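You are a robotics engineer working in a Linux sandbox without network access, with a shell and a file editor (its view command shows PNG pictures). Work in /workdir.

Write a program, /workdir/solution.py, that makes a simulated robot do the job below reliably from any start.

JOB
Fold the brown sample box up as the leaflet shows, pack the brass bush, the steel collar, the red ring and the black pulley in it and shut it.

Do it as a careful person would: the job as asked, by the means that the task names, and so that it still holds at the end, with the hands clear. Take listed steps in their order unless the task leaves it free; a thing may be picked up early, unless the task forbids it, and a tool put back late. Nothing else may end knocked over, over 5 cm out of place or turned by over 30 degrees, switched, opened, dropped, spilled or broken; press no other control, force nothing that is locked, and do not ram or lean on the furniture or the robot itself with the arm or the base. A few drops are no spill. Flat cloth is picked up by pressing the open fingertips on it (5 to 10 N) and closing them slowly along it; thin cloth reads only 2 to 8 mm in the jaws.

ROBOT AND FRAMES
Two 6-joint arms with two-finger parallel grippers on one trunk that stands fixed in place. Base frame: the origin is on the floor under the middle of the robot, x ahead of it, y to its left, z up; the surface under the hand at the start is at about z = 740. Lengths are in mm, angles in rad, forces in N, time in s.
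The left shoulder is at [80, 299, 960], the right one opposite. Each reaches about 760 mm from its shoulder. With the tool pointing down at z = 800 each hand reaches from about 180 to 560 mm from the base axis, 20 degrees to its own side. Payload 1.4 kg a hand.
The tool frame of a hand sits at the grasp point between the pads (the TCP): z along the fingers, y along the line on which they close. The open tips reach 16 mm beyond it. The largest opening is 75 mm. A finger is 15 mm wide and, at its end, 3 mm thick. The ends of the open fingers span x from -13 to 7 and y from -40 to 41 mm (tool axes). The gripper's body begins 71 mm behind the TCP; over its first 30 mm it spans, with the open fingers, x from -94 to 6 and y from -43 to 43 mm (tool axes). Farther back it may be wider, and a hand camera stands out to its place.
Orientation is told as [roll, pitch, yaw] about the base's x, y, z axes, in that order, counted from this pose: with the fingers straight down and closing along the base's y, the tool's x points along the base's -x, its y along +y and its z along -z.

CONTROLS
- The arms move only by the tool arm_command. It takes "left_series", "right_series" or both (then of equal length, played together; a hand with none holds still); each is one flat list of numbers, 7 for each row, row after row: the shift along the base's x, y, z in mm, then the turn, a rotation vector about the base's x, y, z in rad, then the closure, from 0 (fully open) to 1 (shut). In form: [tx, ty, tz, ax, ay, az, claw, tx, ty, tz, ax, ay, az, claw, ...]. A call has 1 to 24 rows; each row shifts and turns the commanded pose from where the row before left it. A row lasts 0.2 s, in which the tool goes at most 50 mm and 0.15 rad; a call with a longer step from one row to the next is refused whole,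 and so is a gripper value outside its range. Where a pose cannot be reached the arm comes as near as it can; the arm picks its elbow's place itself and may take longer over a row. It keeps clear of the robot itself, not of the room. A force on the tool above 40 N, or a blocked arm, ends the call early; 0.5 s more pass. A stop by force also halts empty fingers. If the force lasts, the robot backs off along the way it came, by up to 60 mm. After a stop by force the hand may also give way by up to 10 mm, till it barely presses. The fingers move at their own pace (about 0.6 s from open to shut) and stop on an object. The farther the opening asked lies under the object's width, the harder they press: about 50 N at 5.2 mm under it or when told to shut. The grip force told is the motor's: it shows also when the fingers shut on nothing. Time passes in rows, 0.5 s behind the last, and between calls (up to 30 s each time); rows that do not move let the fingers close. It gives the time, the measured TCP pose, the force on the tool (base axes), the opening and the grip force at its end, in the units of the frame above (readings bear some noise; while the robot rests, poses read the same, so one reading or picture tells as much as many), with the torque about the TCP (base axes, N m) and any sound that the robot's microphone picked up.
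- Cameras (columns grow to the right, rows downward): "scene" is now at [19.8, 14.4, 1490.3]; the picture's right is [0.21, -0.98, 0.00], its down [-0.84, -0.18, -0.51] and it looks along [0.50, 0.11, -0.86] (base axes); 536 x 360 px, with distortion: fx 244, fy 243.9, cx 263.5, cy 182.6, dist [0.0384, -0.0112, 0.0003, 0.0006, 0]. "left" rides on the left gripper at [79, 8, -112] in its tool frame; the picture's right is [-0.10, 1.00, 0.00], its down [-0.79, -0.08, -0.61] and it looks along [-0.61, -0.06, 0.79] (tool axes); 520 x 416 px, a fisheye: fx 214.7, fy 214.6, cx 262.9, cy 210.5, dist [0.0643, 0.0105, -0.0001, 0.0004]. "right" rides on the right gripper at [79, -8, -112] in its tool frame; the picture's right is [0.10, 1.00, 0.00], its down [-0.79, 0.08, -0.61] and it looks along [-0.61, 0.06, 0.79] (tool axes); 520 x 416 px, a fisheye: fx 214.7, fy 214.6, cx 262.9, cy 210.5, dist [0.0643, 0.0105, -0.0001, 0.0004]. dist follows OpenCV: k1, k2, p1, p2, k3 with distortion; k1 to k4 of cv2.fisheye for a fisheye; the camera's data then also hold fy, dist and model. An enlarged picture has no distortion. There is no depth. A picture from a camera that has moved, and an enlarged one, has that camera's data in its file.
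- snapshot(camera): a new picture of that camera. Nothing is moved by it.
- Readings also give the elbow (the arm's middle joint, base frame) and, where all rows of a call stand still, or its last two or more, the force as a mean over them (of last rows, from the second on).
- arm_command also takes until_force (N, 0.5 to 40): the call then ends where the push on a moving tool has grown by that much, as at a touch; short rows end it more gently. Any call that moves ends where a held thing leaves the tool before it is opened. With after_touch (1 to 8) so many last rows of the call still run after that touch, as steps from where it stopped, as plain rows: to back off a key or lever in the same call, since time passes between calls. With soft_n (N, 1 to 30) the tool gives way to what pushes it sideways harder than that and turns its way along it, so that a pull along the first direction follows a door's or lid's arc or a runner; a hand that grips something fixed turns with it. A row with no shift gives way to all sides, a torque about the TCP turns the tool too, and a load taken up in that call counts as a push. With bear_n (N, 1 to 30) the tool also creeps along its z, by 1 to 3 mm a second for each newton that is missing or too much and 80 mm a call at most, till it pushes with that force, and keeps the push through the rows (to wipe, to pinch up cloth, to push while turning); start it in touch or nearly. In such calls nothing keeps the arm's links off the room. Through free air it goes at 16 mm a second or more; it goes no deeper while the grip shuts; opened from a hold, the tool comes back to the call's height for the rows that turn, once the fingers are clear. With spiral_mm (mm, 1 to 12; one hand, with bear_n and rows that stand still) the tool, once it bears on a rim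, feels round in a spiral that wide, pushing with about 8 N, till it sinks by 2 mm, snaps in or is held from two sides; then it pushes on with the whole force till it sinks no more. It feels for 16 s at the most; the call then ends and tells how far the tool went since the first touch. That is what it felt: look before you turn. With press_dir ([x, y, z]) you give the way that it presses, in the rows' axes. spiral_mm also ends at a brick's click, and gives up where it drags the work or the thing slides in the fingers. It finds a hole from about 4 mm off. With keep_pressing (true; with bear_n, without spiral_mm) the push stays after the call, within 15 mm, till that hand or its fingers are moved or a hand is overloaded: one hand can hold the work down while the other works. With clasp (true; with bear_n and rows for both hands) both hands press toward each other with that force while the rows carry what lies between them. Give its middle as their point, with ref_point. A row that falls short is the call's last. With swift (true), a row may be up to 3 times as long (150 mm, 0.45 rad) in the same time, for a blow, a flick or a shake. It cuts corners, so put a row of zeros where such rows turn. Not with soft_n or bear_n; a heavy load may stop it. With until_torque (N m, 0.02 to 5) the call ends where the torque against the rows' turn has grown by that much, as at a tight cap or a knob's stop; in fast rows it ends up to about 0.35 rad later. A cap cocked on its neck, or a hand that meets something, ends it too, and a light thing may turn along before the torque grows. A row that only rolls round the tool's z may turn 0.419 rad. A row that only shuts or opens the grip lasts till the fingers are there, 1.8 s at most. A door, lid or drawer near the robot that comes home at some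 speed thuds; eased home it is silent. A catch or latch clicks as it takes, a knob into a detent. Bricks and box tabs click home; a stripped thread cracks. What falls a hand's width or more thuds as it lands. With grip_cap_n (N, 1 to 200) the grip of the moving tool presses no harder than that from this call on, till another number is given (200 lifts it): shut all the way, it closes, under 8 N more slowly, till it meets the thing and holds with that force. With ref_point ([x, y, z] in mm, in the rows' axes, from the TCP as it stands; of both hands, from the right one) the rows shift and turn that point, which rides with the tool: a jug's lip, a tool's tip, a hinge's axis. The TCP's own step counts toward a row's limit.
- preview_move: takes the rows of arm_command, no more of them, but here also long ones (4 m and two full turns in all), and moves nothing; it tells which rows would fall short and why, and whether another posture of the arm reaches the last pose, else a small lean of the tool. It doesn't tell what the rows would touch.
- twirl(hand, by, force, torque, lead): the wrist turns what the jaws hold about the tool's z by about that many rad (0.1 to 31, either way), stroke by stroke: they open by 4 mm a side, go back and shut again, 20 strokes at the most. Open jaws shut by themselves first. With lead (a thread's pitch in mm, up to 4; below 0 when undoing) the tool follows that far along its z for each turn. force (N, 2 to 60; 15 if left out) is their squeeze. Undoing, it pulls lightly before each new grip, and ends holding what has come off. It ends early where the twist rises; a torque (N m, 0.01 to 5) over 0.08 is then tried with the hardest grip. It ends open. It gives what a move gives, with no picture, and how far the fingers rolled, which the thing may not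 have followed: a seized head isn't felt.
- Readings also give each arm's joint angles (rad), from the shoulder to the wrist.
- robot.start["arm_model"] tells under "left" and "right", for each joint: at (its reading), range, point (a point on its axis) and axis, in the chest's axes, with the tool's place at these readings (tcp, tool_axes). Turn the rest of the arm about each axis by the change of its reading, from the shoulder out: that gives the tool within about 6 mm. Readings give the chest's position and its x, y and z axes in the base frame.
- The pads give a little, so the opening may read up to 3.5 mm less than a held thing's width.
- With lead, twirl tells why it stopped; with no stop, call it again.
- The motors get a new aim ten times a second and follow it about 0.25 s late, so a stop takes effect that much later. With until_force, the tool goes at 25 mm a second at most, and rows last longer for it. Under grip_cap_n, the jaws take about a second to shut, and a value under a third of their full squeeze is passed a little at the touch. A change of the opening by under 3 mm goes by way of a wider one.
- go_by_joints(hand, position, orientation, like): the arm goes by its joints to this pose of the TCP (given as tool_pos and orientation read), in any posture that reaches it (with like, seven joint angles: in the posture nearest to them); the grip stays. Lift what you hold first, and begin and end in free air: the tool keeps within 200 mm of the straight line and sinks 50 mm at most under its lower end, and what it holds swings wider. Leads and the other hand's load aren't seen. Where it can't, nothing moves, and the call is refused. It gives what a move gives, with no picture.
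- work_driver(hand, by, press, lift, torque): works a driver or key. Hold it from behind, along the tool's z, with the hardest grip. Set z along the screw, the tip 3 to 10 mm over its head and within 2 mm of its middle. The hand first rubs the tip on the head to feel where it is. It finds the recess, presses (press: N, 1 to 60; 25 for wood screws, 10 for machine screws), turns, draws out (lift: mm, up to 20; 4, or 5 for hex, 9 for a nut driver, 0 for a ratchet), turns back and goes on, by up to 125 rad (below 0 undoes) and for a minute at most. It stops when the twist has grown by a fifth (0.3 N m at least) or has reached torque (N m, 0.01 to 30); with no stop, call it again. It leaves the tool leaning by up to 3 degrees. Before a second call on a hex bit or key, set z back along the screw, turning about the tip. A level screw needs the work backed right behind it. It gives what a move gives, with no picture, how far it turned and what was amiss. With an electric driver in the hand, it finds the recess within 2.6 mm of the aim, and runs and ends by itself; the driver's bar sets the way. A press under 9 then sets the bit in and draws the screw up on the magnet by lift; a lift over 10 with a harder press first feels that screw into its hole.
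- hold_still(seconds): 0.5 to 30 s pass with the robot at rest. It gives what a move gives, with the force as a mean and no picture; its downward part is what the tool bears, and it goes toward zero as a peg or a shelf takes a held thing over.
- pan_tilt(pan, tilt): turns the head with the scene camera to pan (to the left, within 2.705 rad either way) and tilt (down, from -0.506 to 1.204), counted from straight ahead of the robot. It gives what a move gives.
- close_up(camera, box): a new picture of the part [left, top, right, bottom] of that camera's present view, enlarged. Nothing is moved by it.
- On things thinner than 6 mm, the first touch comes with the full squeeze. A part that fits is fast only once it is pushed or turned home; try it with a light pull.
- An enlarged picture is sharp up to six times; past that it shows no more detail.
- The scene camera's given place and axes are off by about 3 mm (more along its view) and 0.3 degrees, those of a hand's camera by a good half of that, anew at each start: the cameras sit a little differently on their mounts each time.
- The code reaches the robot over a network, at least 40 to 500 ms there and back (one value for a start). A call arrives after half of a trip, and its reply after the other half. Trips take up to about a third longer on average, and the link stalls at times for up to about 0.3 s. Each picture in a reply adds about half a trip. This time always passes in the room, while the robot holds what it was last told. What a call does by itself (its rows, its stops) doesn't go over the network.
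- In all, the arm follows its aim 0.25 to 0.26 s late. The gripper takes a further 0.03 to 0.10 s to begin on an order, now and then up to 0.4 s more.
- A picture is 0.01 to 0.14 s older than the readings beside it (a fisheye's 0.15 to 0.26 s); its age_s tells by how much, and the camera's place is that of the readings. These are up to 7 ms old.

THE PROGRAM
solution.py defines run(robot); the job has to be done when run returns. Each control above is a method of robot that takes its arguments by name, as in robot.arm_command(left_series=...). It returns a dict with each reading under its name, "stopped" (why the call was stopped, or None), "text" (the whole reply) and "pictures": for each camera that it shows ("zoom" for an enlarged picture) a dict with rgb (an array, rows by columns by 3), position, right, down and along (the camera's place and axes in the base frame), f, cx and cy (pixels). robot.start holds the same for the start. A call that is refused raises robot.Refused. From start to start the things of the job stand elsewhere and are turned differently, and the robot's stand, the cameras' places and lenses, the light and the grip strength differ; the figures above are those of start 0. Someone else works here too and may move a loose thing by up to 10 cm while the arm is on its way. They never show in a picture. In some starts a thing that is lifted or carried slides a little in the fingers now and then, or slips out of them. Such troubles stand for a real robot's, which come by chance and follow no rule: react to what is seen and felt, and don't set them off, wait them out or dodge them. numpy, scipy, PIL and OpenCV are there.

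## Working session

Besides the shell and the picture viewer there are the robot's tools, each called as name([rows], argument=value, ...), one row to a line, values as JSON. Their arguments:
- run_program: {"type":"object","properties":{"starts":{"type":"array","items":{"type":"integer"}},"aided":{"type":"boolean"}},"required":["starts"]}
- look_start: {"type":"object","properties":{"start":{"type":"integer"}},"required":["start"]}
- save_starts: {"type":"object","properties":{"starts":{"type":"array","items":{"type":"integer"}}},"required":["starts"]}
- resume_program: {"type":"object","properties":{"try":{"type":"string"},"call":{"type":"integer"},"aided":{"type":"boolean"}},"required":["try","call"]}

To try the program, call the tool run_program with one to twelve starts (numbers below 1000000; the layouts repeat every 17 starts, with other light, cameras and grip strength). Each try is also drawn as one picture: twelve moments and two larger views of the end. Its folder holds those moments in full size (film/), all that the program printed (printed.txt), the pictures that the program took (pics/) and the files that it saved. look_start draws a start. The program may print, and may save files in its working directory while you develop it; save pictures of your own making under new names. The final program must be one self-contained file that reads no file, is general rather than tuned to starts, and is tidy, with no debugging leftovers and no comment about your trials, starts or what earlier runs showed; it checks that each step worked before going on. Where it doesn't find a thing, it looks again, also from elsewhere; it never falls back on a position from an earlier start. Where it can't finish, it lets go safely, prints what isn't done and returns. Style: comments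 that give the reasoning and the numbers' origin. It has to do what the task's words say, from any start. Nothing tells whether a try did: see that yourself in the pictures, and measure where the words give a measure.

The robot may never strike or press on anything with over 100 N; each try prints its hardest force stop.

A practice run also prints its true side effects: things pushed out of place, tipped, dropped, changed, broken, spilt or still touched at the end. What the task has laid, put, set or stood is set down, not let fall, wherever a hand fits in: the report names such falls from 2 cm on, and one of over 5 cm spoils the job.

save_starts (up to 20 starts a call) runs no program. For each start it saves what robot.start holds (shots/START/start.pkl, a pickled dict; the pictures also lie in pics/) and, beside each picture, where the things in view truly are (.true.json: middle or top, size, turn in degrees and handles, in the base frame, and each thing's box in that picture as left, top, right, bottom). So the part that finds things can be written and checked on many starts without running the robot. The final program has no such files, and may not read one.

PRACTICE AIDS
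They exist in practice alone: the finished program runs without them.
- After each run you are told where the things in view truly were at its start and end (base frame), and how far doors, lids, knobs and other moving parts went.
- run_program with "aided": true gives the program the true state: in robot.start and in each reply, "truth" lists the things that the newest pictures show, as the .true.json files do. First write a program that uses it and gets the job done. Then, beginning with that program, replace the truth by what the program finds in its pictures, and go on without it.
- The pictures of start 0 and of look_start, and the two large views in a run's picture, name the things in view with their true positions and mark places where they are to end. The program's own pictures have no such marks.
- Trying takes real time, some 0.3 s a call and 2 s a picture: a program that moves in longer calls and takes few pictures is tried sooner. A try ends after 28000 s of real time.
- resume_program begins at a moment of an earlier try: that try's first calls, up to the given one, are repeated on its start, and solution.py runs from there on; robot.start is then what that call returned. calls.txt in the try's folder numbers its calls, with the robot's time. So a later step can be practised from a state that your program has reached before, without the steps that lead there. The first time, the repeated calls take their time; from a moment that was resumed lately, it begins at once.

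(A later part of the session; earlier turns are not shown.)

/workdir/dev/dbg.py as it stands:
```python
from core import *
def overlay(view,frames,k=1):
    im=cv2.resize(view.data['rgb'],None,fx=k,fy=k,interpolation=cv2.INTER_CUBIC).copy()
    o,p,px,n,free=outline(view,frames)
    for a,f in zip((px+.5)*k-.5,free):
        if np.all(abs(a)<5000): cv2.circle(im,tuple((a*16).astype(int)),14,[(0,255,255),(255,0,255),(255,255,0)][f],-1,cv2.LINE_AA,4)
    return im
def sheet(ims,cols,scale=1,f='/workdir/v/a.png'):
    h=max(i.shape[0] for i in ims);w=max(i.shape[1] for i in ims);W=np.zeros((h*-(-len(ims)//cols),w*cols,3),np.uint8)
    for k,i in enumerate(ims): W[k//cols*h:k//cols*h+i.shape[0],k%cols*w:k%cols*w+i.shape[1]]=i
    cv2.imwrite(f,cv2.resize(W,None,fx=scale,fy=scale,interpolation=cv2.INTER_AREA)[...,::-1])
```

```bash
cd /workdir; cat dev/core.py
```

```text
import cv2
import numpy as np
from scipy.spatial import cKDTree
from scipy.spatial.transform import Rotation

rad, deg = np.radians, np.degrees
X, Y, Z = np.eye(3)
HANDS = ('left', 'right')
TABLE = 740.0   # height of the bench top, from the job sheet
CARD = 3.0      # thickness of the board


# ---------------------------------------------------------------- small geometry

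def unit(v):
    return v / (np.linalg.norm(v, axis=-1, keepdims=True) + 1e-12)


def turn(axis, angle):
    """Rotation matrix about a unit axis."""
    c, s = np.cos(angle), np.sin(angle)
    x, y, z = axis
    k = 1 - c
    return np.array([[c + x * x * k, x * y * k - z * s, x * z * k + y * s],
                     [y * x * k + z * s, c + y * y * k, y * z * k - x * s],
                     [z * x * k - y * s, z * y * k + x * s, c + z * z * k]])


def from_vector(v):
    angle = np.linalg.norm(v)
    return turn(np.asarray(v) / angle, angle) if angle > 1e-12 else np.eye(3)


def to_vector(R):
    return Rotation.from_matrix(R).as_rotvec()


def in_polygon(poly, pts):
    a, b, y = poly, np.roll(poly, -1, 0), pts[:, 1:2]
    rise = np.where(b[:, 1] == a[:, 1], 1e-9, b[:, 1] - a[:, 1])
    cross = ((a[:, 1] > y) != (b[:, 1] > y)) & (pts[:, :1] < a[:, 0] + (b[:, 0] - a[:, 0]) * (y - a[:, 1]) / rise)
    return cross.sum(1) % 2 == 1


# ---------------------------------------------------------------- the box

class Panel:
    """One flat piece of the blank. Its hinge runs through `at`; `out` points from there into the piece."""

    def __init__(self, parent, at, out, outline, slots=()):
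        self.parent = parent
        self.at, self.out = np.array([*at, 0.]), np.array([*out, 0.])
        self.axis = np.cross(self.out, Z)
        self.poly = np.array(outline, float)
        self.width = ((self.poly - self.at[:2]) @ self.out[:2]).max()
        pts, normals, in_slot = [], [], []
        for k, ring in enumerate([self.poly, *map(np.array, slots)]):
            for a, b in zip(ring, np.roll(ring, -1, 0)):
                length = np.linalg.norm(b - a)
                n = max(1, round(length / 6)) if length > 8 or k else 0
                pts += [[*(a + (b - a) * (i + .5) / n), 0] for i in range(n)]
                normals += [[(b - a)[1] / length, (a - b)[0] / length, 0]] * n
                in_slot += [k > 0] * n
        self.rim, self.rim_normal, self.in_slot = np.array(pts), np.array(normals), np.array(in_slot)
        low, high = self.poly.min(0) + 2, self.poly.max(0)
        grid = np.mgrid[low[0]:high[0]:9, low[1]:high[1]:9].reshape(2, -1).T
        grid = grid[in_polygon(self.poly, grid)]
        self.face = np.c_[grid, np.zeros(len(grid))]


def cut_pattern():
    """The blank as measured on enlarged pictures (mm). Origin: middle of the floor; v runs toward the lid."""
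    def both(half):
        return half + [(-u, v) for u, v in half[::-1]]

    slots = [[(u, -72.7), (u, -68.3), (u + 37, -68.3), (u + 37, -72.7)] for u in (-69, 32)]
    p = {'floor': Panel(None, (0, 0), (0, 1), both([(91.5, -76.5), (91.5, 76.5)]), slots),
         'front': Panel('floor', (0, -76.5), (0, -1), both([(91.5, -125), (91.5, -76.5)])),
         'top': Panel('front', (0, -125), (0, -1), both([(89, -131), (89, -125)])),
         'inner': Panel('top', (0, -131), (0, -1), both(
             [(33.5, -178), (35.5, -181), (65.5, -181), (67.5, -178), (86.3, -178), (88.7, -131)])),
         'back': Panel('floor', (0, 76.5), (0, 1), both([(91.5, 76.5), (91.5, 125)])),
         'lid': Panel('back', (0, 125), (0, 1), both([(87.5, 125), (87.5, 268)])),
         'flap': Panel('lid', (0, 268), (0, 1), both([(82, 268), (71, 307)]))}
    for s, k in ((1, '+'), (-1, '-')):
        def side(outline):
            return [(s * u, v) for u, v in outline][::s]

        p['side' + k] = Panel('floor', (s * 91.5, 0), (s, 0), side(
            [(91.5, -73.5), (139.5, -73.5), (139.5, 73.5), (91.5, 73.5)]))
        p['front ear' + k] = Panel('side' + k, (s * 116, -73.5), (0, -1), side(
            [(94.5, -133.5), (128, -133.5), (137.5, -113.5), (137.5, -73.5), (94.5, -73.5)]))
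        p['back ear' + k] = Panel('side' + k, (s * 116, 73.5), (0, 1), side(
            [(94.5, 73.5), (137.5, 73.5), (137.5, 108.3), (128, 128.3), (94.5, 128.3)]))
        p['wing' + k] = Panel('lid', (s * 87.5, 210), (s, 0), side(
            [(87.5, 130.5), (95, 132), (103, 138), (116, 153), (127, 175), (127, 245), (87.5, 260)]))
    return p


PANELS = cut_pattern()
HINGES = list(PANELS)[1:]


def ancestry(name):
    return [] if name == 'floor' else [name] + ancestry(PANELS[name].parent)


def place_panels(pose, angles):
    """For each panel (R, t) that takes points of the flat pattern (z = 0 mid-card) to the base frame."""
    frames = {'floor': (turn(Z, pose[2]), np.array([pose[0], pose[1], TABLE + CARD / 2]))}
    for name in HINGES:
        p = PANELS[name]
        R, t = frames[p.parent]
        fold = turn(p.axis, rad(angles[name]))
        frames[name] = R @ fold, t + R @ (p.at - fold @ p.at)
    return frames


def card_depth(frames, eye, pts):
    """How far along the ray from the eye through each point card is first met, in mm past that point."""
    rays = pts - eye
    far = np.linalg.norm(rays, axis=1)
    depth = np.full(len(pts), np.inf)
    for name, (R, t) in frames.items():
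        o, d = (eye - t) @ R, rays @ R
        k = (np.sign(o[2]) * CARD / 2 - o[2]) / np.where(abs(d[:, 2]) < 1e-9, 1e-9, d[:, 2])
        hit = (k > 0) & in_polygon(PANELS[name].poly, o[:2] + d[:, :2] * k[:, None])
        depth[hit] = np.minimum(depth[hit], ((k - 1) * far)[hit])
    return depth


# ---------------------------------------------------------------- the arms

class Chain:
    """Kinematics of one arm from robot.start['arm_model']; its third entry is a joint this arm lacks."""
    USED = [0, 1, 3, 4, 5, 6]

    def __init__(self, model, chest):
        self.at, self.range = np.array(model['at'])[self.USED], np.array(model['range'])[self.USED]
        self.point = np.array(model['point'])[self.USED] + chest
        self.axis = unit(np.array(model['axis'])[self.USED])
        self.tcp = np.array(model['tcp']) + chest
        self.R = Rotation.from_matrix(np.array(model['tool_axes']).T).as_matrix()

    def forward(self, q):
        """TCP, tool axes, and a point on and the direction of every joint's axis."""
        R, t, points, axes = np.eye(3), np.zeros(3), np.empty((6, 3)), np.empty((6, 3))
        for i in range(6):
            points[i], axes[i] = R @ self.point[i] + t, R @ self.axis[i]
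            R = R @ turn(self.axis[i], q[i] - self.at[i])
            t = points[i] - R @ self.point[i]
        return R @ self.tcp + t, R @ self.R, points, axes

    def inverse(self, p, R, q):
        """Joint angles nearest to q for a tool pose, and the miss in mm (200 mm stand for 1 rad)."""
        for _ in range(40):
            p1, R1, points, axes = self.forward(q)
            miss = np.r_[p - p1, 200 * to_vector(R @ R1.T)]
            if np.linalg.norm(miss) < 0.05:
                break
            J = np.c_[np.cross(axes, p1 - points), 200 * axes].T
            step = np.linalg.solve(J.T @ J + 25 * np.eye(6), J.T @ miss)
            q, before = np.clip(q + step * min(1, 0.5 / abs(step).max()), *self.range.T), q
            if abs(q - before).max() < 1e-4:
                break
        return q, np.linalg.norm(miss)


def read_pose(reply, hand):
    R = Rotation.from_euler('xyz', reply[hand + '_orientation']).as_matrix() @ np.diag([-1., 1, -1])
    return np.array(reply[hand + '_tool_pos']), R


# ---------------------------------------------------------------- pictures

class View:
    """A picture with its camera. `tint` is about +0.3 on brown card, 0 on grey and -0.3 on the green bench."""

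    def __init__(self, picture, grey=None):
        self.data = picture
        self.eye = np.array(picture['position'], float)
        self.R = Rotation.from_matrix(np.array([picture[k] for k in ('right', 'down', 'along')]).T).as_matrix()
        self.rgb = cv2.GaussianBlur(picture['rgb'].astype(np.float32), (0, 0), 0.7)
        r, g, b = np.moveaxis(self.rgb + 8, 2, 0)
        tint = np.log(r / np.sqrt(g * b))
        if grey is None:
            # Each camera has its own colour cast; the card is the commonest warm colour in a wide view.
            count, bins = np.histogram(tint[r > 50], np.arange(0.18, 0.5, 0.02))
            grey = bins[count.argmax()] + 0.01 - 0.3
        self.grey, self.tint = grey, (tint - grey).astype(np.float32)
        self.warmth = (r * np.exp(-grey) - (g + b) / 2).astype(np.float32)
        self.shade = np.log(r + g + b).astype(np.float32)
        self.yellow = np.log(g / b).astype(np.float32)

    def project(self, pts):
        d = self.data
        x, y, z = np.moveaxis((pts - self.eye) @ self.R, -1, 0)
        k = d.get('dist')
        if d.get('model') == 'fisheye':
            r = np.hypot(x, y) + 1e-9
            t = np.arctan2(r, z)
            scale = t * (1 + k[0] * t ** 2 + k[1] * t ** 4 + k[2] * t ** 6 + k[3] * t ** 8) / r
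            a, b = x * scale, y * scale
        else:
            a, b = x / np.maximum(z, 1), y / np.maximum(z, 1)
            if d.get('model') == 'radial':
                r2 = np.minimum(a * a + b * b, 3)
                scale = 1 + k[0] * r2 + k[1] * r2 ** 2 + k[4] * r2 ** 3
                a, b = (a * scale + 2 * k[2] * a * b + k[3] * (r2 + 2 * a * a),
                        b * scale + k[2] * (r2 + 2 * b * b) + 2 * k[3] * a * b)
        return np.stack([d['f'] * a + d['cx'], d.get('fy', d['f']) * b + d['cy']], -1)

    @staticmethod
    def sample(plane, px):
        """Values of an image plane at pixel positions of shape (n, m, 2); NaN outside the picture."""
        px = px.astype(np.float32)
        return cv2.remap(plane, px[..., 0], px[..., 1], cv2.INTER_LINEAR, borderValue=np.nan)


FREE, ON_CARD, SLOT = range(3)   # what lies behind an edge: the room, more card, the inside of a slot


def outline(view, frames):
    """Visible points on the card's edges: owner panel, place, pixel, outward image normal, kind of edge."""
    owner = np.concatenate([[i] * len(p.rim) for i, p in enumerate(PANELS.values())])
    slot = np.concatenate([p.in_slot for p in PANELS.values()])
    pts = np.concatenate([PANELS[n].rim @ R.T + t for n, (R, t) in frames.items()])
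    out = np.concatenate([PANELS[n].rim_normal @ R.T for n, (R, t) in frames.items()])
    face = np.array([R[:, 2] for R, t in frames.values()])[owner]
    ray, along = unit(pts - view.eye), np.cross(face, out)
    across = unit(np.cross(along, ray))
    across *= np.sign((across * out).sum(1))[:, None]
    # Of the two corners of the cut edge, the one that sticks out farther makes the outline.
    pts = pts + face * np.where(slot, 1, np.sign((face * across).sum(1)))[:, None] * CARD / 2
    behind = np.minimum(card_depth(frames, view.eye, pts + across), card_depth(frames, view.eye, pts + 5 * across))
    keep = ((behind > np.where(slot, -8, 12)) & (card_depth(frames, view.eye, pts - across) > -8)
            & (abs((along * ray).sum(1)) < 0.95) & (~slot | (np.linalg.norm(pts - view.eye, axis=1) < 1.3 * view.data['f'])))
    kind = np.where(slot, SLOT, np.where(np.isinf(behind), FREE, ON_CARD))
    owner, pts, across, along, kind = (a[keep] for a in (owner, pts, across, along, kind))
    px = view.project(pts)
    tangent = unit(view.project(pts + along) - px)
    normal = np.c_[tangent[:, 1], -tangent[:, 0]]
    normal *= np.sign((normal * (view.project(pts + across) - px)).sum(1))[:, None]
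    return owner, pts, px, normal, kind


def edge_strength(view, px, normal, kind, reach):
    """Evidence (0..1) for a card edge at each half pixel within `reach` along the normals."""
    offsets = np.arange(-reach - 3, reach + 3.01, 0.5)
    line = px[:, None] + offsets[None, :, None] * normal[:, None]
    tint, warmth, shade = (view.sample(plane, line) for plane in (view.tint, view.warmth, view.shade))
    with np.errstate(invalid='ignore'):
        inside, beyond, darker = tint[:, :-12] > 0.15, tint[:, 12:], shade[:, 4:-8] - shade[:, 8:-4]
        # The robot is dark grey: an edge against it is its own outline, not the card's.
        room = (beyond < -0.1) | ((beyond < 0.12) & (shade[:, :-12] - shade[:, 12:] < 0.8))
        step = (warmth[:, 4:-8] - warmth[:, 8:-4]) / (abs(warmth[:, :-12]) + abs(warmth[:, 12:]) + 15)
        evidence = np.choose(kind[:, None], [step * room, abs(darker) * 3 * (beyond > 0.15), darker.clip(0, 0.7)])
    return offsets[6:-6], np.nan_to_num(evidence * inside)


class Tracker:
    """Kalman filter over the box (place, turn, 14 creases) and the errors of both arms and the head camera.

    An arm's error is a set of joint offsets: a lasting part, and a part that holds near the last look only
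    (play and sag change with the posture). So a look from a hand gives that hand's place relative to the box.
    """
    POSE, ANGLES, HEAD = slice(0, 3), slice(3, 17), slice(17, 23)
    LASTING = {'left': slice(23, 29), 'right': slice(29, 35)}
    LOCAL = {'left': slice(35, 41), 'right': slice(41, 47)}
    LOCAL_SPREAD = np.array([.005, .005, .008, .015, .015, .015])

    def __init__(self, chains):
        self.chains = chains
        self.x = np.zeros(47)
        # The job sheet's figures: head camera 3 mm and 0.3 degrees, hands 2 to 6 degrees in all.
        self.P = np.diag(np.r_[20, 20, .1, [.3] * 14, [3] * 3, [.005] * 3, [.02, .03, .03, .05, .03, .03] * 2,
                               self.LOCAL_SPREAD, self.LOCAL_SPREAD] ** 2)
        self.grey = {}

    @property
    def pose(self):
        return self.x[self.POSE]

    @property
    def angles(self):
        return dict(zip(HINGES, self.x[self.ANGLES]))

    def frames(self, **changed):
        return place_panels(self.pose, {**self.angles, **changed})

    def offsets(self, hand):
        return self.x[self.LASTING[hand]] + self.x[self.LOCAL[hand]]

    def forget(self, index, value, spread):
        self.x[index] = value
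        self.P[index, :] = self.P[:, index] = 0
        self.P[index, index] = np.square(spread)

    def set_angle(self, name, value, spread):
        self.forget(3 + HINGES.index(name), value, spread)

    def spread(self, name):
        i = 3 + HINGES.index(name)
        return np.sqrt(self.P[i, i])

    def loosen(self, mm, turned):
        self.P[[0, 1, 2], [0, 1, 2]] += np.square([mm, mm, turned])

    def view(self, picture, camera, q=None):
        """Wrap a new picture; q: the joint readings of the hand that carries the camera."""
        view = View(picture, self.grey.get(camera))
        self.grey[camera] = view.grey
        view.camera, view.q, view.given = camera, q, (view.eye, view.R)
        if camera in HANDS:
            self.forget(np.r_[self.LOCAL[camera]], 0, self.LOCAL_SPREAD)
        self.correct(view)
        return view

    def correct(self, view):
        eye, R = view.given
        if view.camera in HANDS:
            chain = self.chains[view.camera]
            p0, R0 = chain.forward(view.q)[:2]
            p1, R1, view.points, view.axes = chain.forward(view.q + self.offsets(view.camera))
            view.eye, view.R = p1 + R1 @ R0.T @ (eye - p0), R1 @ R0.T @ R
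        else:
            view.eye, view.R = eye + self.x[self.HEAD][:3], from_vector(self.x[self.HEAD][3:]) @ R

    def jacobian(self, view, frames, owner, pts, px, normal):
        """How far each outline point moves along its image normal for a unit change of each state."""
        g = np.stack([((view.project(pts + 0.1 * e) - px) * normal).sum(1) / 0.1 for e in np.eye(3)], 1)

        def swing(point, axis):
            return (np.cross(axis, pts - point) * g).sum(1)

        J = np.zeros((len(pts), len(self.x)))
        J[:, :2], J[:, 2] = g[:, :2], swing(frames['floor'][1], Z)
        for i, name in enumerate(HINGES):
            R, t = frames[name]
            carried = np.array([name in ancestry(other) for other in PANELS])[owner]
            J[:, 3 + i] = carried * rad(swing(R @ PANELS[name].at + t, R @ PANELS[name].axis))
        if view.camera in HANDS:
            J[:, self.LASTING[view.camera]] = J[:, self.LOCAL[view.camera]] = np.stack(
                [-swing(p, a) for p, a in zip(view.points, view.axes)], 1)
        else:
            J[:, self.HEAD] = -np.c_[g, np.stack([swing(view.eye, e) for e in np.eye(3)], 1)]
        return J

    def fit(self, view, reaches=(24, 16, 10, 6, 4, 3, 2)):
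        """Pull the model onto the edges in the picture; returns the share and number of edge points met."""
        x0, weight0 = self.x.copy(), np.linalg.inv(self.P)
        for reach in reaches:
            self.correct(view)
            frames = self.frames()
            owner, pts, px, normal, kind = outline(view, frames)
            if len(pts) < 10:
                self.x = x0
                return 0, 0
            offsets, strength = edge_strength(view, px, normal, kind, reach)
            best = (strength * np.exp(-(offsets / (1.5 * reach)) ** 2)).argmax(1).clip(2, len(offsets) - 3)
            near = np.take_along_axis(strength, best[:, None] + np.arange(-2, 3), 1)
            peak = (near - near[:, 2:3] / 2).clip(0)
            error = offsets[best] + 0.5 * (peak @ np.arange(-2, 3)) / (peak.sum(1) + 1e-9)
            # Card on card is a faint cue that creases and shadows mimic: trust it only close up, and less.
            trust = (near[:, 2] > 0.15) * np.choose(kind, [1, 0.3 * (reach <= 6), 0.6 * (reach <= 10)])
            J = self.jacobian(view, frames, owner, pts, px, normal)
            sigma, step = max(reach / 3, 0.8), np.zeros(len(x0))
            for _ in range(6):
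                # Neighbouring points share their errors, so four of them count as one.
                w = trust / (1 + ((error - J @ step) / (1.5 * sigma)) ** 2) ** 2 / sigma ** 2 / 4
                information = J.T @ (J * w[:, None]) + weight0
                step = np.linalg.solve(information, J.T @ (w * error) - weight0 @ (self.x - x0))
            self.x = self.x + step
        self.P = np.linalg.inv(information)
        self.correct(view)
        met = (trust > 0) & (abs(error - J @ step) < 1.5)
        # A point that should be card but shows bench, or the other way round, speaks against the fit.
        with np.errstate(invalid='ignore'):
            tint = view.sample(view.tint, px[:, None] + np.array([-4, 4])[None, :, None] * normal[:, None])
            wrong = (kind != SLOT) & (tint[:, 0] < -0.15) | (kind == FREE) & (tint[:, 1] > 0.2)
        return met.sum() / max(1, met.sum() + (wrong & ~met).sum()), int((met & (kind != ON_CARD)).sum())

    def follow(self, view):
        """Fit a picture; where that goes badly, try again with more doubt about the creases and the place.
        A fit that stays bad is not believed. Returns whether the box was recognised."""
        x0, P0, best = self.x, self.P, (0, self.x, self.P)
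        for doubt, radius in ((0, 0), (1, 0), (1, 48), (1, 132)):
            self.x, self.P = x0.copy(), P0.copy()
            self.loosen(12 * doubt, 0.06 * doubt)
            for i, (name, angle) in enumerate(self.angles.items(), 3):
                if doubt and self.spread(name) > 3:
                    self.set_angle(name, angle, 25)
                elif angle > 5:
                    # A folded crease creeps, and a neighbour's fold may have pushed it.
                    self.P[i, i] += (6 if doubt else 1) ** 2
            if radius:
                self.correct(view)
                self.search(view, self.pose[:2], radius, self.pose[2] + rad(np.arange(-4, 5) * radius / 22))
            share, count = self.fit(view)
            if count > 30 and share > best[0] + 0.02:
                best = share, self.x, self.P
            if best[0] > 0.93:
                break
        self.x, self.P = best[1:] if best[0] > 0.8 else (x0, P0)
        self.correct(view)
        self.share = best[0], count, doubt + radius
        return best[0] > 0.8

    def search(self, view, centre, radius, turns):
        """Coarse place and turn of the box from its colour: card inside the outline, none just outside."""
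        frames = place_panels((0, 0, 0), self.angles)
        inner = np.concatenate([PANELS[n].face @ R.T + t for n, (R, t) in frames.items()])[::4]
        outer = np.concatenate([(PANELS[n].rim + 12 * PANELS[n].rim_normal) @ R.T + t
                                for n, (R, t) in frames.items()])
        evidence = np.clip(view.tint / 0.2, -1, 1)
        best = (-np.inf, None)
        for pitch, spin in ((12, turns), (4, rad([-4, -2, 0, 2, 4]))):
            shifts = np.mgrid[-radius:radius + 1:pitch, -radius:radius + 1:pitch, :1].reshape(3, -1).T + [*centre, 0]
            for yaw in spin + (0 if best[1] is None else best[1][2]):
                R = turn(Z, yaw)
                rim = outer[np.isinf(card_depth(frames, (view.eye - [*centre, 0]) @ R, outer))][::2]
                seen = [np.nan_to_num(view.sample(evidence, view.project(p @ R.T + shifts[:, None])))
                        for p in (inner, rim)]
                score = seen[0].mean(1) - seen[1].mean(1)
                if score.max() > best[0]:
                    best = score.max(), np.r_[shifts[score.argmax(), :2], yaw]
            centre, radius = best[1][:2], 12
        self.forget(np.arange(3), best[1], [8, 8, 0.04])
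        return best[0]


# ---------------------------------------------------------------- the parts

# Radius and height of the widest face that shows from above (the bush's is its foot flange), height of the
# fingertips that hold it (over that flange), and the width that they then read. Measured on enlarged pictures.
PARTS = {'brass bush': (21, 3, 8, 28), 'steel collar': (20, 17, 2, 40),
         'red ring': (23, 18, 2, 46), 'black pulley': (24, 18, 2, 48)}
ROUND = np.array([turn(Z, a) @ X for a in np.arange(20) * np.pi / 10])


def likeness(view, name, places, margin):
    """How well the picture shows a part standing at each place: its colour `margin` mm inside its rim and the
    ground's as far outside. Gives the share of the rim where both hold, and the mean step in colour there.
    Places above the bench's top are on card."""
    radius, height = PARTS[name][:2]
    far = ((places - view.eye) @ ROUND.T > 0)[..., None]
    inside = view.project(places[:, None] + (radius - margin) * ROUND + height * Z)
    outside = view.project(places[:, None] + (radius + margin) * ROUND + far * 19 * Z)
    planes = view.tint, view.yellow, view.shade
    (tint, yellow, shade), beyond = (np.nan_to_num([view.sample(p, px) for p in planes]) for px in (inside, outside))
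    brighter = shade - beyond[2]
    ground = np.where(places[:, 2:] > TABLE, (beyond[0] > 0.17) & (beyond[0] < 0.5), beyond[0] < -0.16)
    colour = {'brass bush': (yellow > 0.36) & (tint > 0.3),
              'red ring': (tint > 0.5) & (yellow < 0.3),
              'steel collar': (abs(tint) < 0.17) & (brighter > -0.3),
              'black pulley': (tint < 0.12) & (brighter < -0.25)}[name]
    step = np.linalg.norm([tint - beyond[0], yellow - beyond[1], 0.4 * brighter], axis=0)
    return (colour * ground * np.tanh(step / 0.12)).mean(1), (colour * ground * step).mean(1)


def find_part(view, name, centre, reach, taken=()):
    """Where the part stands, within `reach` (x, y) of `centre` and not on a place that another one has taken,
    and how sure that is (0..1)."""
    places = np.mgrid[-reach[0]:reach[0] + 1:5, -reach[1]:reach[1] + 1:5, :1].reshape(3, -1).T + centre
    for other in taken:
        places = places[np.linalg.norm(places - other, axis=1) > 28]
    score = np.concatenate([likeness(view, name, some, 6)[0] for some in np.array_split(places, 4)])
    places = places[score.argmax()] + np.mgrid[-8:9, -8:9, :1].reshape(3, -1).T
    pixel = np.linalg.norm(places[0] - view.eye) / view.data['f']
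    sharp = likeness(view, name, places, 1.5 + pixel)[1]
    weight = (sharp - 0.85 * sharp.max()).clip(1e-9)
    return weight @ places / weight.sum(), score.max()
```

```bash
cd /workdir; cat dev/rig.py; cat dev/lab.py
```

```text
import re
import time
from core import *

# ---------------------------------------------------------------- moving

TIP = np.array([0, 0, 16.])                         # end of the shut fingers, in the tool frame
STIFFNESS = np.array([80, 80, 80, 10, 10, 10]) * 1e3  # N mm per rad, from how far a pushing arm trails its aim
DOWN = np.diag([-1., 1, -1])                        # tool axes with the fingers straight down


class Trouble(Exception):
    """A move or a step did not go as planned."""


def leaning(yaw, lean=0, toward=0):
    """Tool turned by yaw about the vertical, its body then leant toward a compass direction (all degrees)."""
    return from_vector(rad(lean) * turn(Z, rad(toward)) @ Y) @ turn(Z, rad(yaw)) @ DOWN


class Rig:
    """The robot, with what has been seen of its errors and of the box."""

    def __init__(self, robot):
        self.robot, self.reply = robot, robot.start
        chest = np.array(robot.start['chest position'])
        self.chains = {h: Chain(robot.start['arm_model'][h], chest) for h in HANDS}
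        self.box = Tracker(self.chains)
        self.sent = {h: read_pose(self.reply, h) for h in HANDS}
        self.opening = {h: 75. for h in HANDS}
        self.lag = {h: np.zeros(6) for h in HANDS}
        self.clicks = 0

    def call(self, name, **arguments):
        reply = getattr(self.robot, name)(**arguments)
        self.reply = {**self.reply, **reply}
        self.clicks += sum(line.count('click') for line in re.findall(r'heard:.*', reply['text']))
        return reply

    def joints(self, hand):
        read = np.array(self.reply[hand + '_joint angles'])[Chain.USED]
        return self.chains[hand].inverse(*read_pose(self.reply, hand), read)[0]

    def width(self, hand):
        return self.reply[hand + '_grip_width']

    def where(self, hand, at=TIP):
        """True place of a point of the tool, and the tool's true axes."""
        p, R = self.chains[hand].forward(self.joints(hand) + self.box.offsets(hand))[:2]
        return p + R @ at, R

    def picture(self, camera):
        # A hand camera's picture is up to 0.26 s old: it must not date from the end of the last move.
        time.sleep(0.3)
        picture = self.call('snapshot', camera=camera)['pictures'][camera]
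        return self.box.view(picture, camera, self.joints(camera) if camera in HANDS else None)

    def look(self, camera):
        """Bring the box up to date from a new picture; the head camera helps where a hand's has lost it."""
        for eye in (camera, 'scene', camera):
            if self.box.follow(self.picture(eye)) and eye == camera:
                return
        raise Trouble('the box is not recognised')

    def solve(self, hand, point, R, at=TIP):
        """True joint angles that put the tool point `at` on `point`; None where there are none."""
        now = self.joints(hand)
        for seed in (now, np.r_[now[:5], 0]):
            q, miss = self.chains[hand].inverse(point - R @ at, R, seed)
            if miss < 1:
                return q

    def reaches(self, hand, poses, spare=0.06):
        """Whether all (point, R) are within reach with `spare` rad left in each joint for sag and pushing."""
        low, high = self.chains[hand].range.T + self.box.offsets(hand)
        solutions = (self.solve(hand, *pose) for pose in poses)
        return all(q is not None and (q > low + spare).all() and (q < high - spare).all() for q in solutions)

    def aim(self, hand, point, R, at=TIP, force=None, moment=0, opening=None):
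        """The pose to send so that the tool point `at` truly comes to `point` and exerts a force (N) and a
        moment (N mm) there: the joints are springs, so each is sent its torque's worth beyond the place."""
        chain, q = self.chains[hand], self.solve(hand, point, R, at)
        if q is None:
            raise Trouble(f'the {hand} hand does not reach {np.round(point)}')
        if force is not None:
            points, axes = chain.forward(q)[2:]
            q = q + (axes * (np.cross(point - points, force) + moment)).sum(1) / STIFFNESS
        return *chain.forward(q - self.box.offsets(hand) + self.lag[hand])[:2], opening

    def rows(self, hand, way, step, spin):
        (p, R), opening, rows = self.sent[hand], self.opening[hand], []
        for p1, R1, opening1 in way:
            opening1 = opening if opening1 is None else opening1
            swing = to_vector(R1 @ R.T)
            n = int(max(1, np.ceil(np.linalg.norm(p1 - p) / step), np.ceil(np.linalg.norm(swing) / spin)))
            # The fingers open in step with the way, but shut in one go: only that gives their full squeeze.
            first = min(opening1, max(opening, self.width(hand))) if opening1 > opening else opening1
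            rows += [[*(p1 - p) / n, *swing / n, 1 - w / 75] for w in np.linspace(first, opening1, n + 1)[1:]]
            p, R, opening = p1, R1, opening1
        return rows

    def move(self, ways, step=45, spin=0.14, **options):
        """Send each hand along its way, a list of aims, by at most `step` mm and `spin` rad a row."""
        series = {h: self.rows(h, way, step, spin) for h, way in ways.items()}
        count = max(map(len, series.values()))
        for rows in series.values():
            rows += [[0] * 6 + rows[-1][6:]] * (count - len(rows))
        for first in range(0, count, 24):
            part = {h: np.array(rows[first:first + 24]) for h, rows in series.items()}
            reply = self.call('arm_command', **{h + '_series': rows.ravel().tolist() for h, rows in part.items()},
                              **options)
            for h, rows in part.items():
                p, R = self.sent[h]
                for row in rows:
                    p, R = p + row[:3], from_vector(row[3:6]) @ R
                self.sent[h], self.opening[h] = (p, R), 75 * (1 - rows[-1, 6])
            if 'commanded pose is now the measured' in reply['text']:
                # A stop takes the load off both arms; one that only holds the work down has to bear on it again.
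                idle = {h: [(*self.sent[h], None)] for h in HANDS if h not in ways}
                self.sent = {h: read_pose(reply, h) for h in HANDS}
                if idle:
                    self.move(idle, step=6)
            short = np.array(re.findall(r'short by ([\d.]+) mm and ([\d.]+) rad', reply['text']) or [[0, 0]], float)
            if reply['stopped'] or (short.max(0) > [2, 0.12]).any():
                raise Trouble(reply['stopped'] or 'a pose was out of reach')

    def push(self, hand, way, **options):
        """A move on which card may spring out of the jaws: that stops the robot, but here it is no loss."""
        for _ in range(4):
            try:
                return self.move({hand: way}, **options)
            except Trouble as trouble:
                if 'left the tool' not in str(trouble):
                    raise
                way = way[-1:]

    def wait(self, seconds):
        self.call('hold_still', seconds=seconds)

    def grip(self, hand, opening, **options):
        self.move({hand: [(*self.sent[hand], opening)]}, **options)

    def route(self, hand, point, R, at=TIP, opening=None, clear=70):
        """Aims that take the hand up till its tips are `clear` mm over the bench, across and down to a pose.
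        The way across is straight in the joints, so that no joint meets its end on it."""
        chain = self.chains[hand]

        def raised(p, R):
            return p + Z * max(0, TABLE + clear - (p + R @ TIP)[2]), R

        goal = self.aim(hand, point, R, at, opening=opening)
        first = chain.inverse(*raised(*self.sent[hand]), self.joints(hand))[0]
        last = chain.inverse(*raised(*goal[:2]), self.solve(hand, point, R, at))[0]
        count = int(abs(last - first).max() / 0.4) + 2
        way = [(*raised(*chain.forward(q)[:2]), None) for q in np.linspace(first, last, count)]
        # The goal is repeated for two rows, in which the arm comes to rest.
        return way[:-1] + [(*way[-1][:2], opening)] + [goal] * 3

    def learn_lag(self, hand):
        """In free air the gap between the aim and the reading is sag and friction; later aims allow for it."""
        q = self.joints(hand)
        self.lag[hand] = self.chains[hand].inverse(*self.sent[hand], q)[0] - q

    def travel(self, hand, point, R, at=TIP, opening=None, clear=70):
        self.move({hand: self.route(hand, point, R, at, opening, clear)}, grip_cap_n=200)
        self.learn_lag(hand)

    def settle(self, hand, point, R, at=TIP, within=1.5, tries=2):
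        """Go the last bit to a pose in free air and work off what sag and friction leave of the way."""
        for _ in range(tries):
            self.move({hand: [self.aim(hand, point, R, at)] * 2}, step=15)
            self.learn_lag(hand)
            if np.linalg.norm(self.where(hand, at)[0] - point) < within:
                break

    def insist(self, hand, point, R, at, force, moment=0, within=2.5):
        """Under load the soft arm stops short of a place: aim beyond it by what is missing, 12 mm at most."""
        beyond = np.zeros(3)
        for _ in range(2):
            missing = point - self.where(hand, at)[0]
            if np.linalg.norm(missing) < within:
                break
            beyond += unit(missing) * min(np.linalg.norm(missing), 6)
            self.move({hand: [self.aim(hand, point + beyond, R, at, force, moment)]}, step=8)
"""Development wrapper: log, truth, overlays, resume."""
import pickle, glob, os, time, traceback
import rig as _rig
from rig import *
from dbg import overlay
np.set_printoptions(precision=1,suppress=True,linewidth=200)
LOG=open('log.txt','w')
def log(*a): print(*a,file=LOG,flush=True)
SHORT={'right side':'side+','left side':'side-','right front ear':'front ear+','left front ear':'front ear-','right back ear':'back ear+','left back ear':'back ear-','front wall':'front','wall top':'top','inner wall':'inner','back wall':'back','lid':'lid','lid flap':'flap','right lid wing':'wing+','left lid wing':'wing-'}
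AB={n:''.join(w[0] for w in n.split())+(n[-1] if n[-1] in '+-' else n[1]) for n in HINGES}
START=int(os.getcwd().split('start')[-1]) if 'start' in os.getcwd() else -1
CUR=[None];_follow=Tracker.follow
def follow(box,view):
    r=_follow(box,view);s=CUR[0]
    if s: cv2.imwrite(f'ov{s.n:03d}.png',overlay(view,box.frames())[...,::-1]);log('  look',view.camera,'%.2f %d d%d'%box.share,s.state())
    return r
Tracker.follow=follow
class Lab(Rig):
    def __init__(s,robot):
        s.clicks=0;s.truth={};s.n=0;s.rec=[];s.np=0;s.resumed=False
        if robot.start['t']>0.5:
            r=robot.start;best=(1e9,)
            for f in sorted(glob.glob(f'/workdir/runs/*start{START}/state.pkl'))[-40:]:
                fh=open(f,'rb')
                while True:
                    try: key,blob=pickle.load(fh)
                    except Exception: break
                    d=abs(r['t']-key[0])*.05+sum(np.linalg.norm(np.array(r[h+'_tool_pos'])-k) for h,k in zip(HANDS,key[1:]))
                    if d<=best[0]+1e-9: best=(d,blob,f)
            s.__dict__.update(pickle.loads(best[1]));s.robot=robot;s.reply={**s.reply,**r};s.resumed=True;log('resumed',round(best[0],2),best[2],'call',s.n)
        else: Rig.__init__(s,robot)
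        s.note(robot.start)
    def note(s,r):
        for t in r.get('truth',[]): s.truth[t['name']]=t
        now={t['name']:t for t in r.get('truth',[])}
        if now: s.fresh=set(now)
        if 'brown sample box lid' in now and 'brown sample box' in now and 'brown sample box back wall' not in now:
            d=np.array(now['brown sample box lid']['pivot'])-now['brown sample box']['centre'];n='brown sample box back wall'
            s.truth[n]={'now':deg(np.arctan2(d[2]-125*np.sin(rad(now['brown sample box']['tilt'])),np.hypot(*d[:2])-76.5))};s.fresh.add(n)
    def save(s):
        s.job={k:v for k,v in s.jobref.__dict__.items() if k not in('rig','box')};d={k:v for k,v in s.__dict__.items() if k not in('robot','reply','jobref')};d['reply']={k:v for k,v in s.reply.items() if k not in('pictures','truth','text')}
        with open('state.pkl','ab') as f: pickle.dump(((s.reply['t'],*[np.array(s.reply[h+'_tool_pos']) for h in HANDS]),pickle.dumps(d)),f)
    def call(s,name,**k):
        s.save()
        r=Rig.call(s,name,**k);s.n+=1;s.note(r)
        if name in('arm_command','hold_still'):
            extra=[l for l in r['text'].split('\n') if l and not l.startswith(('t:','left_','right_','chest','head','left joints','right joints','stops so far'))]
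            if extra: log('   >',s.n,' | '.join(extra)[:220])
        return r
    def ta(s): return {SHORT[n[17:]]:t['now'] for n,t in s.truth.items() if 'now' in t and n[17:] in SHORT}
    def tpose(s):
        b=s.truth['brown sample box'];return np.array([*b['centre'][:2],rad(b['yaw'])])
    def state(s):
        p=s.box.pose;ta=s.ta();A=s.box.angles;o=f"#{s.n} t{s.reply['t']:.0f} box {p[0]:.0f},{p[1]:.0f},{deg(p[2])%360:.0f}"
        if 'brown sample box' in s.truth:
            b=s.truth['brown sample box'];o+=f" (true {b['centre'][0]:.0f},{b['centre'][1]:.0f},{b['yaw']%360:.0f} z{b['centre'][2]-740:.0f} tilt{b['tilt']})"
        return o+' '+' '.join(f"{AB[n]}={A[n]:.0f}"+(f"({ta[n]:.0f})" if n in ta else '') for n in HINGES if abs(A[n])>2 or abs(ta.get(n,0))>2)
    def picture(s,camera):
        view=Rig.picture(s,camera)
        pickle.dump((view.data,camera,view.q,s.box.x,s.box.P,s.box.grey,s.ta()),open(f'view{s.n:03d}.pkl','wb'))
        cv2.imwrite(f'ov{s.n:03d}.png',view.data['rgb'][...,::-1]);CUR[0]=s;return view
    def report(s,h,name,tag):
        r=s.reply;ta={SHORT[n[17:]]:t['now'] for n,t in s.truth.items() if 'now' in t and n[17:] in SHORT and n in s.fresh};log('   ',s.n,tag,name,'w%.1f g%.0f'%(s.width(h),r[h+'_grip_force']),'F',np.array(r[h+'_force']),'M',np.array(r[h+'_moment'])*10,' '.join(f'{AB[n]}={a:.1f}' for n,a in ta.items() if abs(a)>2 and name in PANELS and (n==name or n in ancestry(name) or name in ancestry(n) or name=='front' and n[:4] in('side','fron') or name=="lid" and n[:4]!="fron" and n not in("top","inner"))))
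    def say(s,t): log('  !!',s.n,t)
    def note_part(s,name,p,cam):
        t=s.truth.get(name)
        log('   ',s.n,'part',name,cam,p if p is None else p-TABLE*Z,'err',None if p is None or t is None else (p-t['centre'])[:2],'true z',t and (t['centre'][2]-740,t['tilt']))
    def snap(s,camera,box=None):
        picture=(s.call('snapshot',camera=camera)['pictures'][camera] if box is None else s.call('close_up',camera=camera,box=box)['pictures']['zoom'])
        cv2.imwrite(f'ov{s.n:03d}.png',picture['rgb'][...,::-1])
def guarded(f):
    def run(robot):
        from shut import Job
        g=Lab(robot);job=Job(g)
        if g.resumed: job.__dict__.update(g.job);job.rig=g;job.box=g.box
        g.jobref=job
        try: f(g,job)
        except Exception: log(''.join(l+'\n' for l in traceback.format_exc().split('\n')[-14:] if '^^' not in l and '~~' not in l))
        g.save();log('END',g.state())
    return run
```

```bash
cd /workdir; sed -n 1,270p dev/steps.py
```

```text
from rig import *

# ---------------------------------------------------------------- folding

KEPT, MOST = 0.56, 77.0   # a crease keeps this share of a fold held for some seconds, and at most this angle
CREASE_MOMENT = 250.0     # N mm that a long crease resists with


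def polar(r, degrees):
    return r * np.array([np.cos(rad(degrees)), np.sin(rad(degrees))])


class Crease:
    """The upright plane across a crease whose parent lies on the bench, and a gripper that closes within it.

    Points are (outward, up) from the crease. The gripper's tilt is in degrees, body inward positive. The hand
    camera is on the side `camera` along the crease, and the body may be pitched that way to gain reach.
    """

    def __init__(self, rig, name, camera, along=0, pitch=0):
        panel, (R, t) = PANELS[name], rig.box.frames()['floor']
        self.out, self.axis, self.width = R @ panel.out, R @ panel.axis, panel.width
        x = self.axis * np.sign(self.axis @ camera)
        self.origin = R @ panel.at + t + along * x
        self.upright = turn(np.cross(Z, x), rad(pitch)) @ np.c_[x, np.cross(-Z, x), -Z]
        self.outer = np.sign(self.upright[:, 1] @ self.out)
        self.corner = 6 * min(1, pitch / 5)

    def point(self, outward, up):
        return self.origin + outward * self.out + up * Z

    def way(self, outward, up):
        return outward * self.out + up * Z

    def tool(self, tilt):
        return turn(self.axis, rad(tilt)) @ self.upright

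    def tip(self, outward):
        """The lowest corner of a fingertip that is so far outward of the gripper's middle."""
        return np.array([self.corner, self.outer * outward, 16])


class Folder:
    def __init__(self, rig):
        self.rig, self.box = rig, rig.box

    def find_box(self):
        rig, box = self.rig, self.box
        views = [box.view(rig.reply['pictures']['scene'], 'scene')]
        box.search(views[0], (410, 0), 240, rad(np.arange(0, 360, 8)))
        box.fit(views[0], (6, 4, 3, 2))
        for hand in HANDS:
            views.append(box.view(rig.reply['pictures'][hand], hand, rig.joints(hand)))
            box.fit(views[-1])
        lid_right = np.cos(box.pose[2]) < 0
        self.lead, self.rear = HANDS if lid_right else HANDS[::-1]
        self.far, self.near = '-+' if lid_right else '+-'
        grid = np.mgrid[150:500:2, -800:801:8, :1].transpose(1, 2, 3, 0)[:, :, 0] + TABLE * Z
        bench = np.array([np.nan_to_num(view.sample(view.tint, view.project(grid))) < -0.18 for view in views])
        self.edge = grid[np.argmax(bench[0][:, 50:151].mean(1) > 0.25), 0, 0]
        self.ends = grid[0, bench.any(0)[85:].mean(0) > 0.5, 1][[0, -1]]
        self.station = np.array([max(self.edge + 95, 385.), 110 if lid_right else -110, np.pi if lid_right else 0])

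    @staticmethod
    def own(hand):
        return Y if hand == 'left' else -Y

    def on_box(self, u, v, z, pose=None):
        pose = self.box.pose if pose is None else pose
        return np.array([*pose[:2], TABLE]) + turn(Z, pose[2]) @ [u, v, z]

    def park(self, *hands):
        self.rig.move({h: self.rig.route(h, 290 * X + 320 * self.own(h) + 900 * Z, DOWN, clear=130) for h in hands})

    def drag(self):
        rig, box = self.rig, self.box
        toward = np.cos(box.pose[2])
        u = np.clip((390 - box.pose[0]) / toward, -55, 55)
        spots = {self.lead: (u, -140), self.rear: (u, 230)}
        tools = {h: leaning(0, 25, 90 * self.own(h)[1]) for h in HANDS}

        def aims(z, pose=None, force=None):
            return {h: rig.aim(h, self.on_box(*spots[h], z, pose), tools[h], force=force and force(h)) for h in HANDS}

        rig.move({h: rig.route(h, self.on_box(*spots[h], 30), tools[h], opening=0) for h in HANDS})
        for h in HANDS:
            rig.learn_lag(h)
        rig.look(self.lead)
        rig.look(self.rear)
        rig.move({h: [a] for h, a in aims(12).items()}, step=12)
        rig.move({h: [a] for h, a in aims(3, force=lambda h: -6 * Z).items()}, step=4)
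        for _ in range(3):
            start = box.pose.copy()
            gap = self.station - start
            gap[2] = (gap[2] + np.pi) % (2 * np.pi) - np.pi
            if np.hypot(*gap[:2]) < 9 and abs(gap[2]) < 0.035:
                break
            before = sum(rig.where(h)[0] for h in HANDS), rig.where('left')[0] - rig.where('right')[0]
            way = [aims(3, start + gap * k, lambda h: 3.3 * unit(self.on_box(*spots[h], 0, self.station)
                                                                 - self.on_box(*spots[h], 0)) - 6 * Z)
                   for k in np.linspace(0, 1, 5)]
            rig.move({h: [a[h] for a in way] for h in HANDS}, step=15)
            line = rig.where('left')[0] - rig.where('right')[0]
            spin = np.arctan2(np.cross(before[1], line)[2], before[1] @ line)
            middle = sum(rig.where(h)[0] for h in HANDS) / 2
            centre = middle + turn(Z, spin) @ (self.on_box(0, 0, 0) - before[0] / 2)
            box.forget(np.arange(3), [*centre[:2], start[2] + spin], [6, 6, 0.03])
            rig.look(self.lead)
        rig.move({h: [aims(3, force=lambda h: -3 * Z)[h], aims(50)[h]] for h in HANDS}, step=15)
        box.loosen(15, 0.03)

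    def across(self, hand, name, poses, along=0):
        """The way of standing over a crease that reaches all (outward, up, tilt) with the least pitch."""
        lengthwise = name[-1] in '+-'
        # At the front the fingers' broad backs have to clear the ears, which takes some pitch.
        for pitch in (0, 10, 20, 30, 38)[2 * (name == 'inner'):]:
            how = dict(camera=self.own(hand) if lengthwise else -X, along=along, pitch=pitch)
            c = Crease(self.rig, name, **how)
            if self.rig.reaches(hand, [(c.point(r, z), c.tool(tilt)) for r, z, tilt in poses]):
                return how
        raise Trouble(f'the {hand} hand does not reach the {name}')

    def bend(self, name):
        angles = self.box.angles
        return angles[name] + (angles['top'] if name == 'inner' else 0)

    @staticmethod
    def span(name):
        """From the crease to the free edge; the inner wall is taken between its tabs."""
        return 47 if name == 'inner' else PANELS[name].width

    def expect(self, name, angle, spread=10):
        if name == 'inner':
            # Of the two creases beside the narrow top strip, the inner one takes nearly all of a fold.
            self.box.set_angle('top', angle / 8, 3)
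            angle *= 7 / 8
        self.box.set_angle(name, angle, spread)
        self.box.loosen(5, 0.03)

    def roll(self, hand, name, along=0, tilts=(16, 48), goal=44):
        """Fold a panel up with one hand: one fingertip holds the parent down, the other pad squeezes the
        panel's edge, and the hand rocks over the first tip. Each stroke starts from what the last one left."""
        rig, rest, width = self.rig, max(0, self.bend(name)), self.span(name)
        flat = rest < 4
        if flat:
            # The pad has only the card's 3 mm to bite on: it takes a hard squeeze, and a short stroke.
            inside, strokes, tilt, press, squeeze = min(66 - width, 22), 1, tilts[0], 23, 15 - 2 * (name == 'inner')
        else:
            inside, strokes, tilt, press, squeeze = 5 + 6 * (name == 'inner'), 3, tilts[1], 13, 12
        opening = inside + width + 9
        hover = polar(width, rest)[1] + 22
        how = self.across(hand, name, [(15, hover, -3), (15, 0, -3), (-5, 10, tilt)], along)
        c = Crease(rig, name, **how)
        rig.travel(hand, c.point(-inside, hover), c.tool(-3), c.tip(-opening / 2), opening)
        rig.look(hand)
        if abs(self.bend(name) - rest) > 6 or flat and self.bend(name) > 6:
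            return
        c = Crease(rig, name, **how)

        def on_tip(a, w, press=0, moment=0, up=1.5, opening=None):
            return rig.aim(hand, c.point(-inside, up), c.tool(a), c.tip(-w / 2), -press * Z, moment * c.axis, opening)

        def squeezed(a):
            """Opening and fold at a tilt, with the edge sticking to the pad."""
            meets = np.arcsin(min(1, (inside * np.sin(rad(a)) + polar(width, rest)[1] + 3) / width))
            return inside * np.cos(rad(a)) + width * np.cos(meets), a + deg(meets)

        rig.settle(hand, c.point(-inside, 10), c.tool(-3), c.tip(-opening / 2))
        rig.move({hand: [on_tip(-3, opening, 4, -100)]}, step=3)
        for _ in range(strokes):
            span = squeezed(-3)[0]
            rig.move({hand: [on_tip(-3, opening, 8, -100)]}, step=20)
            # A moment brings the outer tip down on the bench too; it is eased till that tip slides to the edge.
            for moment in (-650, -300, 0, 250) if flat else (-100,):
                rig.move({hand: [on_tip(-3, span, min(press, 20), moment)]}, step=20)
                rig.grip(hand, span - 8 if flat else 0, grip_cap_n=10)
                rig.report(hand, name, 'shut')
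                if rig.width(hand) < span + 2:
                    break
            if rig.width(hand) < 15:
                rest = max(rest, goal + 5)
                break
            way = [on_tip(-3, span, press, max(moment, -200) * flat, opening=0)] * (1 + 2 * flat)
            way += [on_tip(a, squeezed(a)[0], press, CREASE_MOMENT) for a in np.linspace(0, tilt, 5)[1:]]
            try:
                rig.move({hand: way}, step=15, spin=0.05 if flat else 0.1, grip_cap_n=squeeze)
                rig.wait(1.5 if flat else 2)
            except Trouble:
                break
            rig.report(hand, name, 'held')
            slipped = rig.width(hand) < 15
            rest = max(rest, KEPT * squeezed(tilt * (0.5 if slipped and flat else 1))[1] - 3)
            rig.move({hand: [on_tip(tilt, rig.width(hand), 8, CREASE_MOMENT / 2),
                             on_tip(0.8 * tilt, opening, 8, opening=opening)]}, step=25)
            if rest > goal:
                break
        rig.grip(hand, opening)
        rig.move({hand: [on_tip(0.3 * tilt, opening, up=12), on_tip(0, opening, up=60)]}, step=25)
        self.expect(name, rest)
        rig.look(hand)

    def take_hold(self, hand, name, how, tilt):
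        """Straddle a raised panel and shut on it, which brings it into line with the fingers.
        Returns how far from the crease the fingertips hold it; None if a close look finds it too low."""
        rig, width = self.rig, self.span(name)

        def plan():
            level, out = polar(width, 90 + tilt - self.bend(name))
            r = max(level - 19, 12, (out + 8) * np.tan(rad(-tilt)))
            return level, r, r * out / level - 12, out + 6

        def pose(r, out):
            c = Crease(rig, name, **how)
            return c.point(*(polar(r, 90 + tilt) + polar(out, tilt))), c.tool(tilt), c.tip(0)

        level, r, inner, outer = plan()
        opening = outer - inner + 4
        rig.travel(hand, *pose(level + 20, outer - opening / 2), opening)
        rig.look(hand)
        level, r, inner, outer = plan()
        if level - r < 9:
            return None
        middle = outer - opening / 2
        rig.settle(hand, *pose(level + 5, middle), tries=1)
        rig.move({hand: [rig.aim(hand, *pose(r, middle))]}, step=8)
        # The edge rises as the panel comes into line and takes the pad along: shut by steps, and rise with it.
        rise = 0.6 * (width - level)
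        rig.push(hand, [rig.aim(hand, *pose(r + rise * k ** 2, middle * (1 - k)), opening=opening * (1 - k) + 4 * k)
                        for k in np.linspace(0, 1, 7)[1:]], step=8)
        rig.report(hand, name, 'caught')
        rig.push(hand, [(*rig.sent[hand], 0)])
        rig.report(hand, name, 'pinched')
        if not 1 < rig.width(hand) < 6:
            raise Trouble(f'the {name} is not flat between the fingers')
        return r + rise

    def overfold(self, hand, name, along=0, top=139):
        rig = self.rig
        how = self.across(hand, name, [(25, 60, 0), (-15, 15, top - 90)], along)
        r = self.take_hold(hand, name, how, 0)
        if r is None:
            return
        c = Crease(rig, name, **how)

        def at(angle, load, r=r):
            return rig.aim(hand, c.point(*polar(r, angle)), c.tool(angle - 90), c.tip(0), -4 * load * Z,
                           CREASE_MOMENT * load * c.axis)

        rig.move({hand: [at(a, 1) for a in np.linspace(90, top, 4)]}, step=15, spin=0.1)
        rig.wait(3)
        rig.report(hand, name, 'over')
        rig.move({hand: [at(110, 0.6), at(90, 0.3)]}, step=20)
        rig.grip(hand, 40)
        rig.move({hand: [at(90, 0, 70)]}, step=20)
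        self.expect(name, MOST)
        rig.look(hand)

    def stand_up(self, hand, name, along=0):
        for _ in range(8):
            (self.roll if self.bend(name) < 38 else self.overfold)(hand, name, along)
            if self.bend(name) > 70:
                return
        raise Trouble(f'the {name} does not stay up')

    def raise_front(self):
        rig, hand = self.rig, self.lead
        how = self.across(hand, 'inner', [(45, 25, -45), (-60, 75, 35), (-35, 47, 45)])
        for _ in range(8):
            if self.bend('inner') < 17:
                self.roll(hand, 'inner', 0, (36, 40), 20)
```

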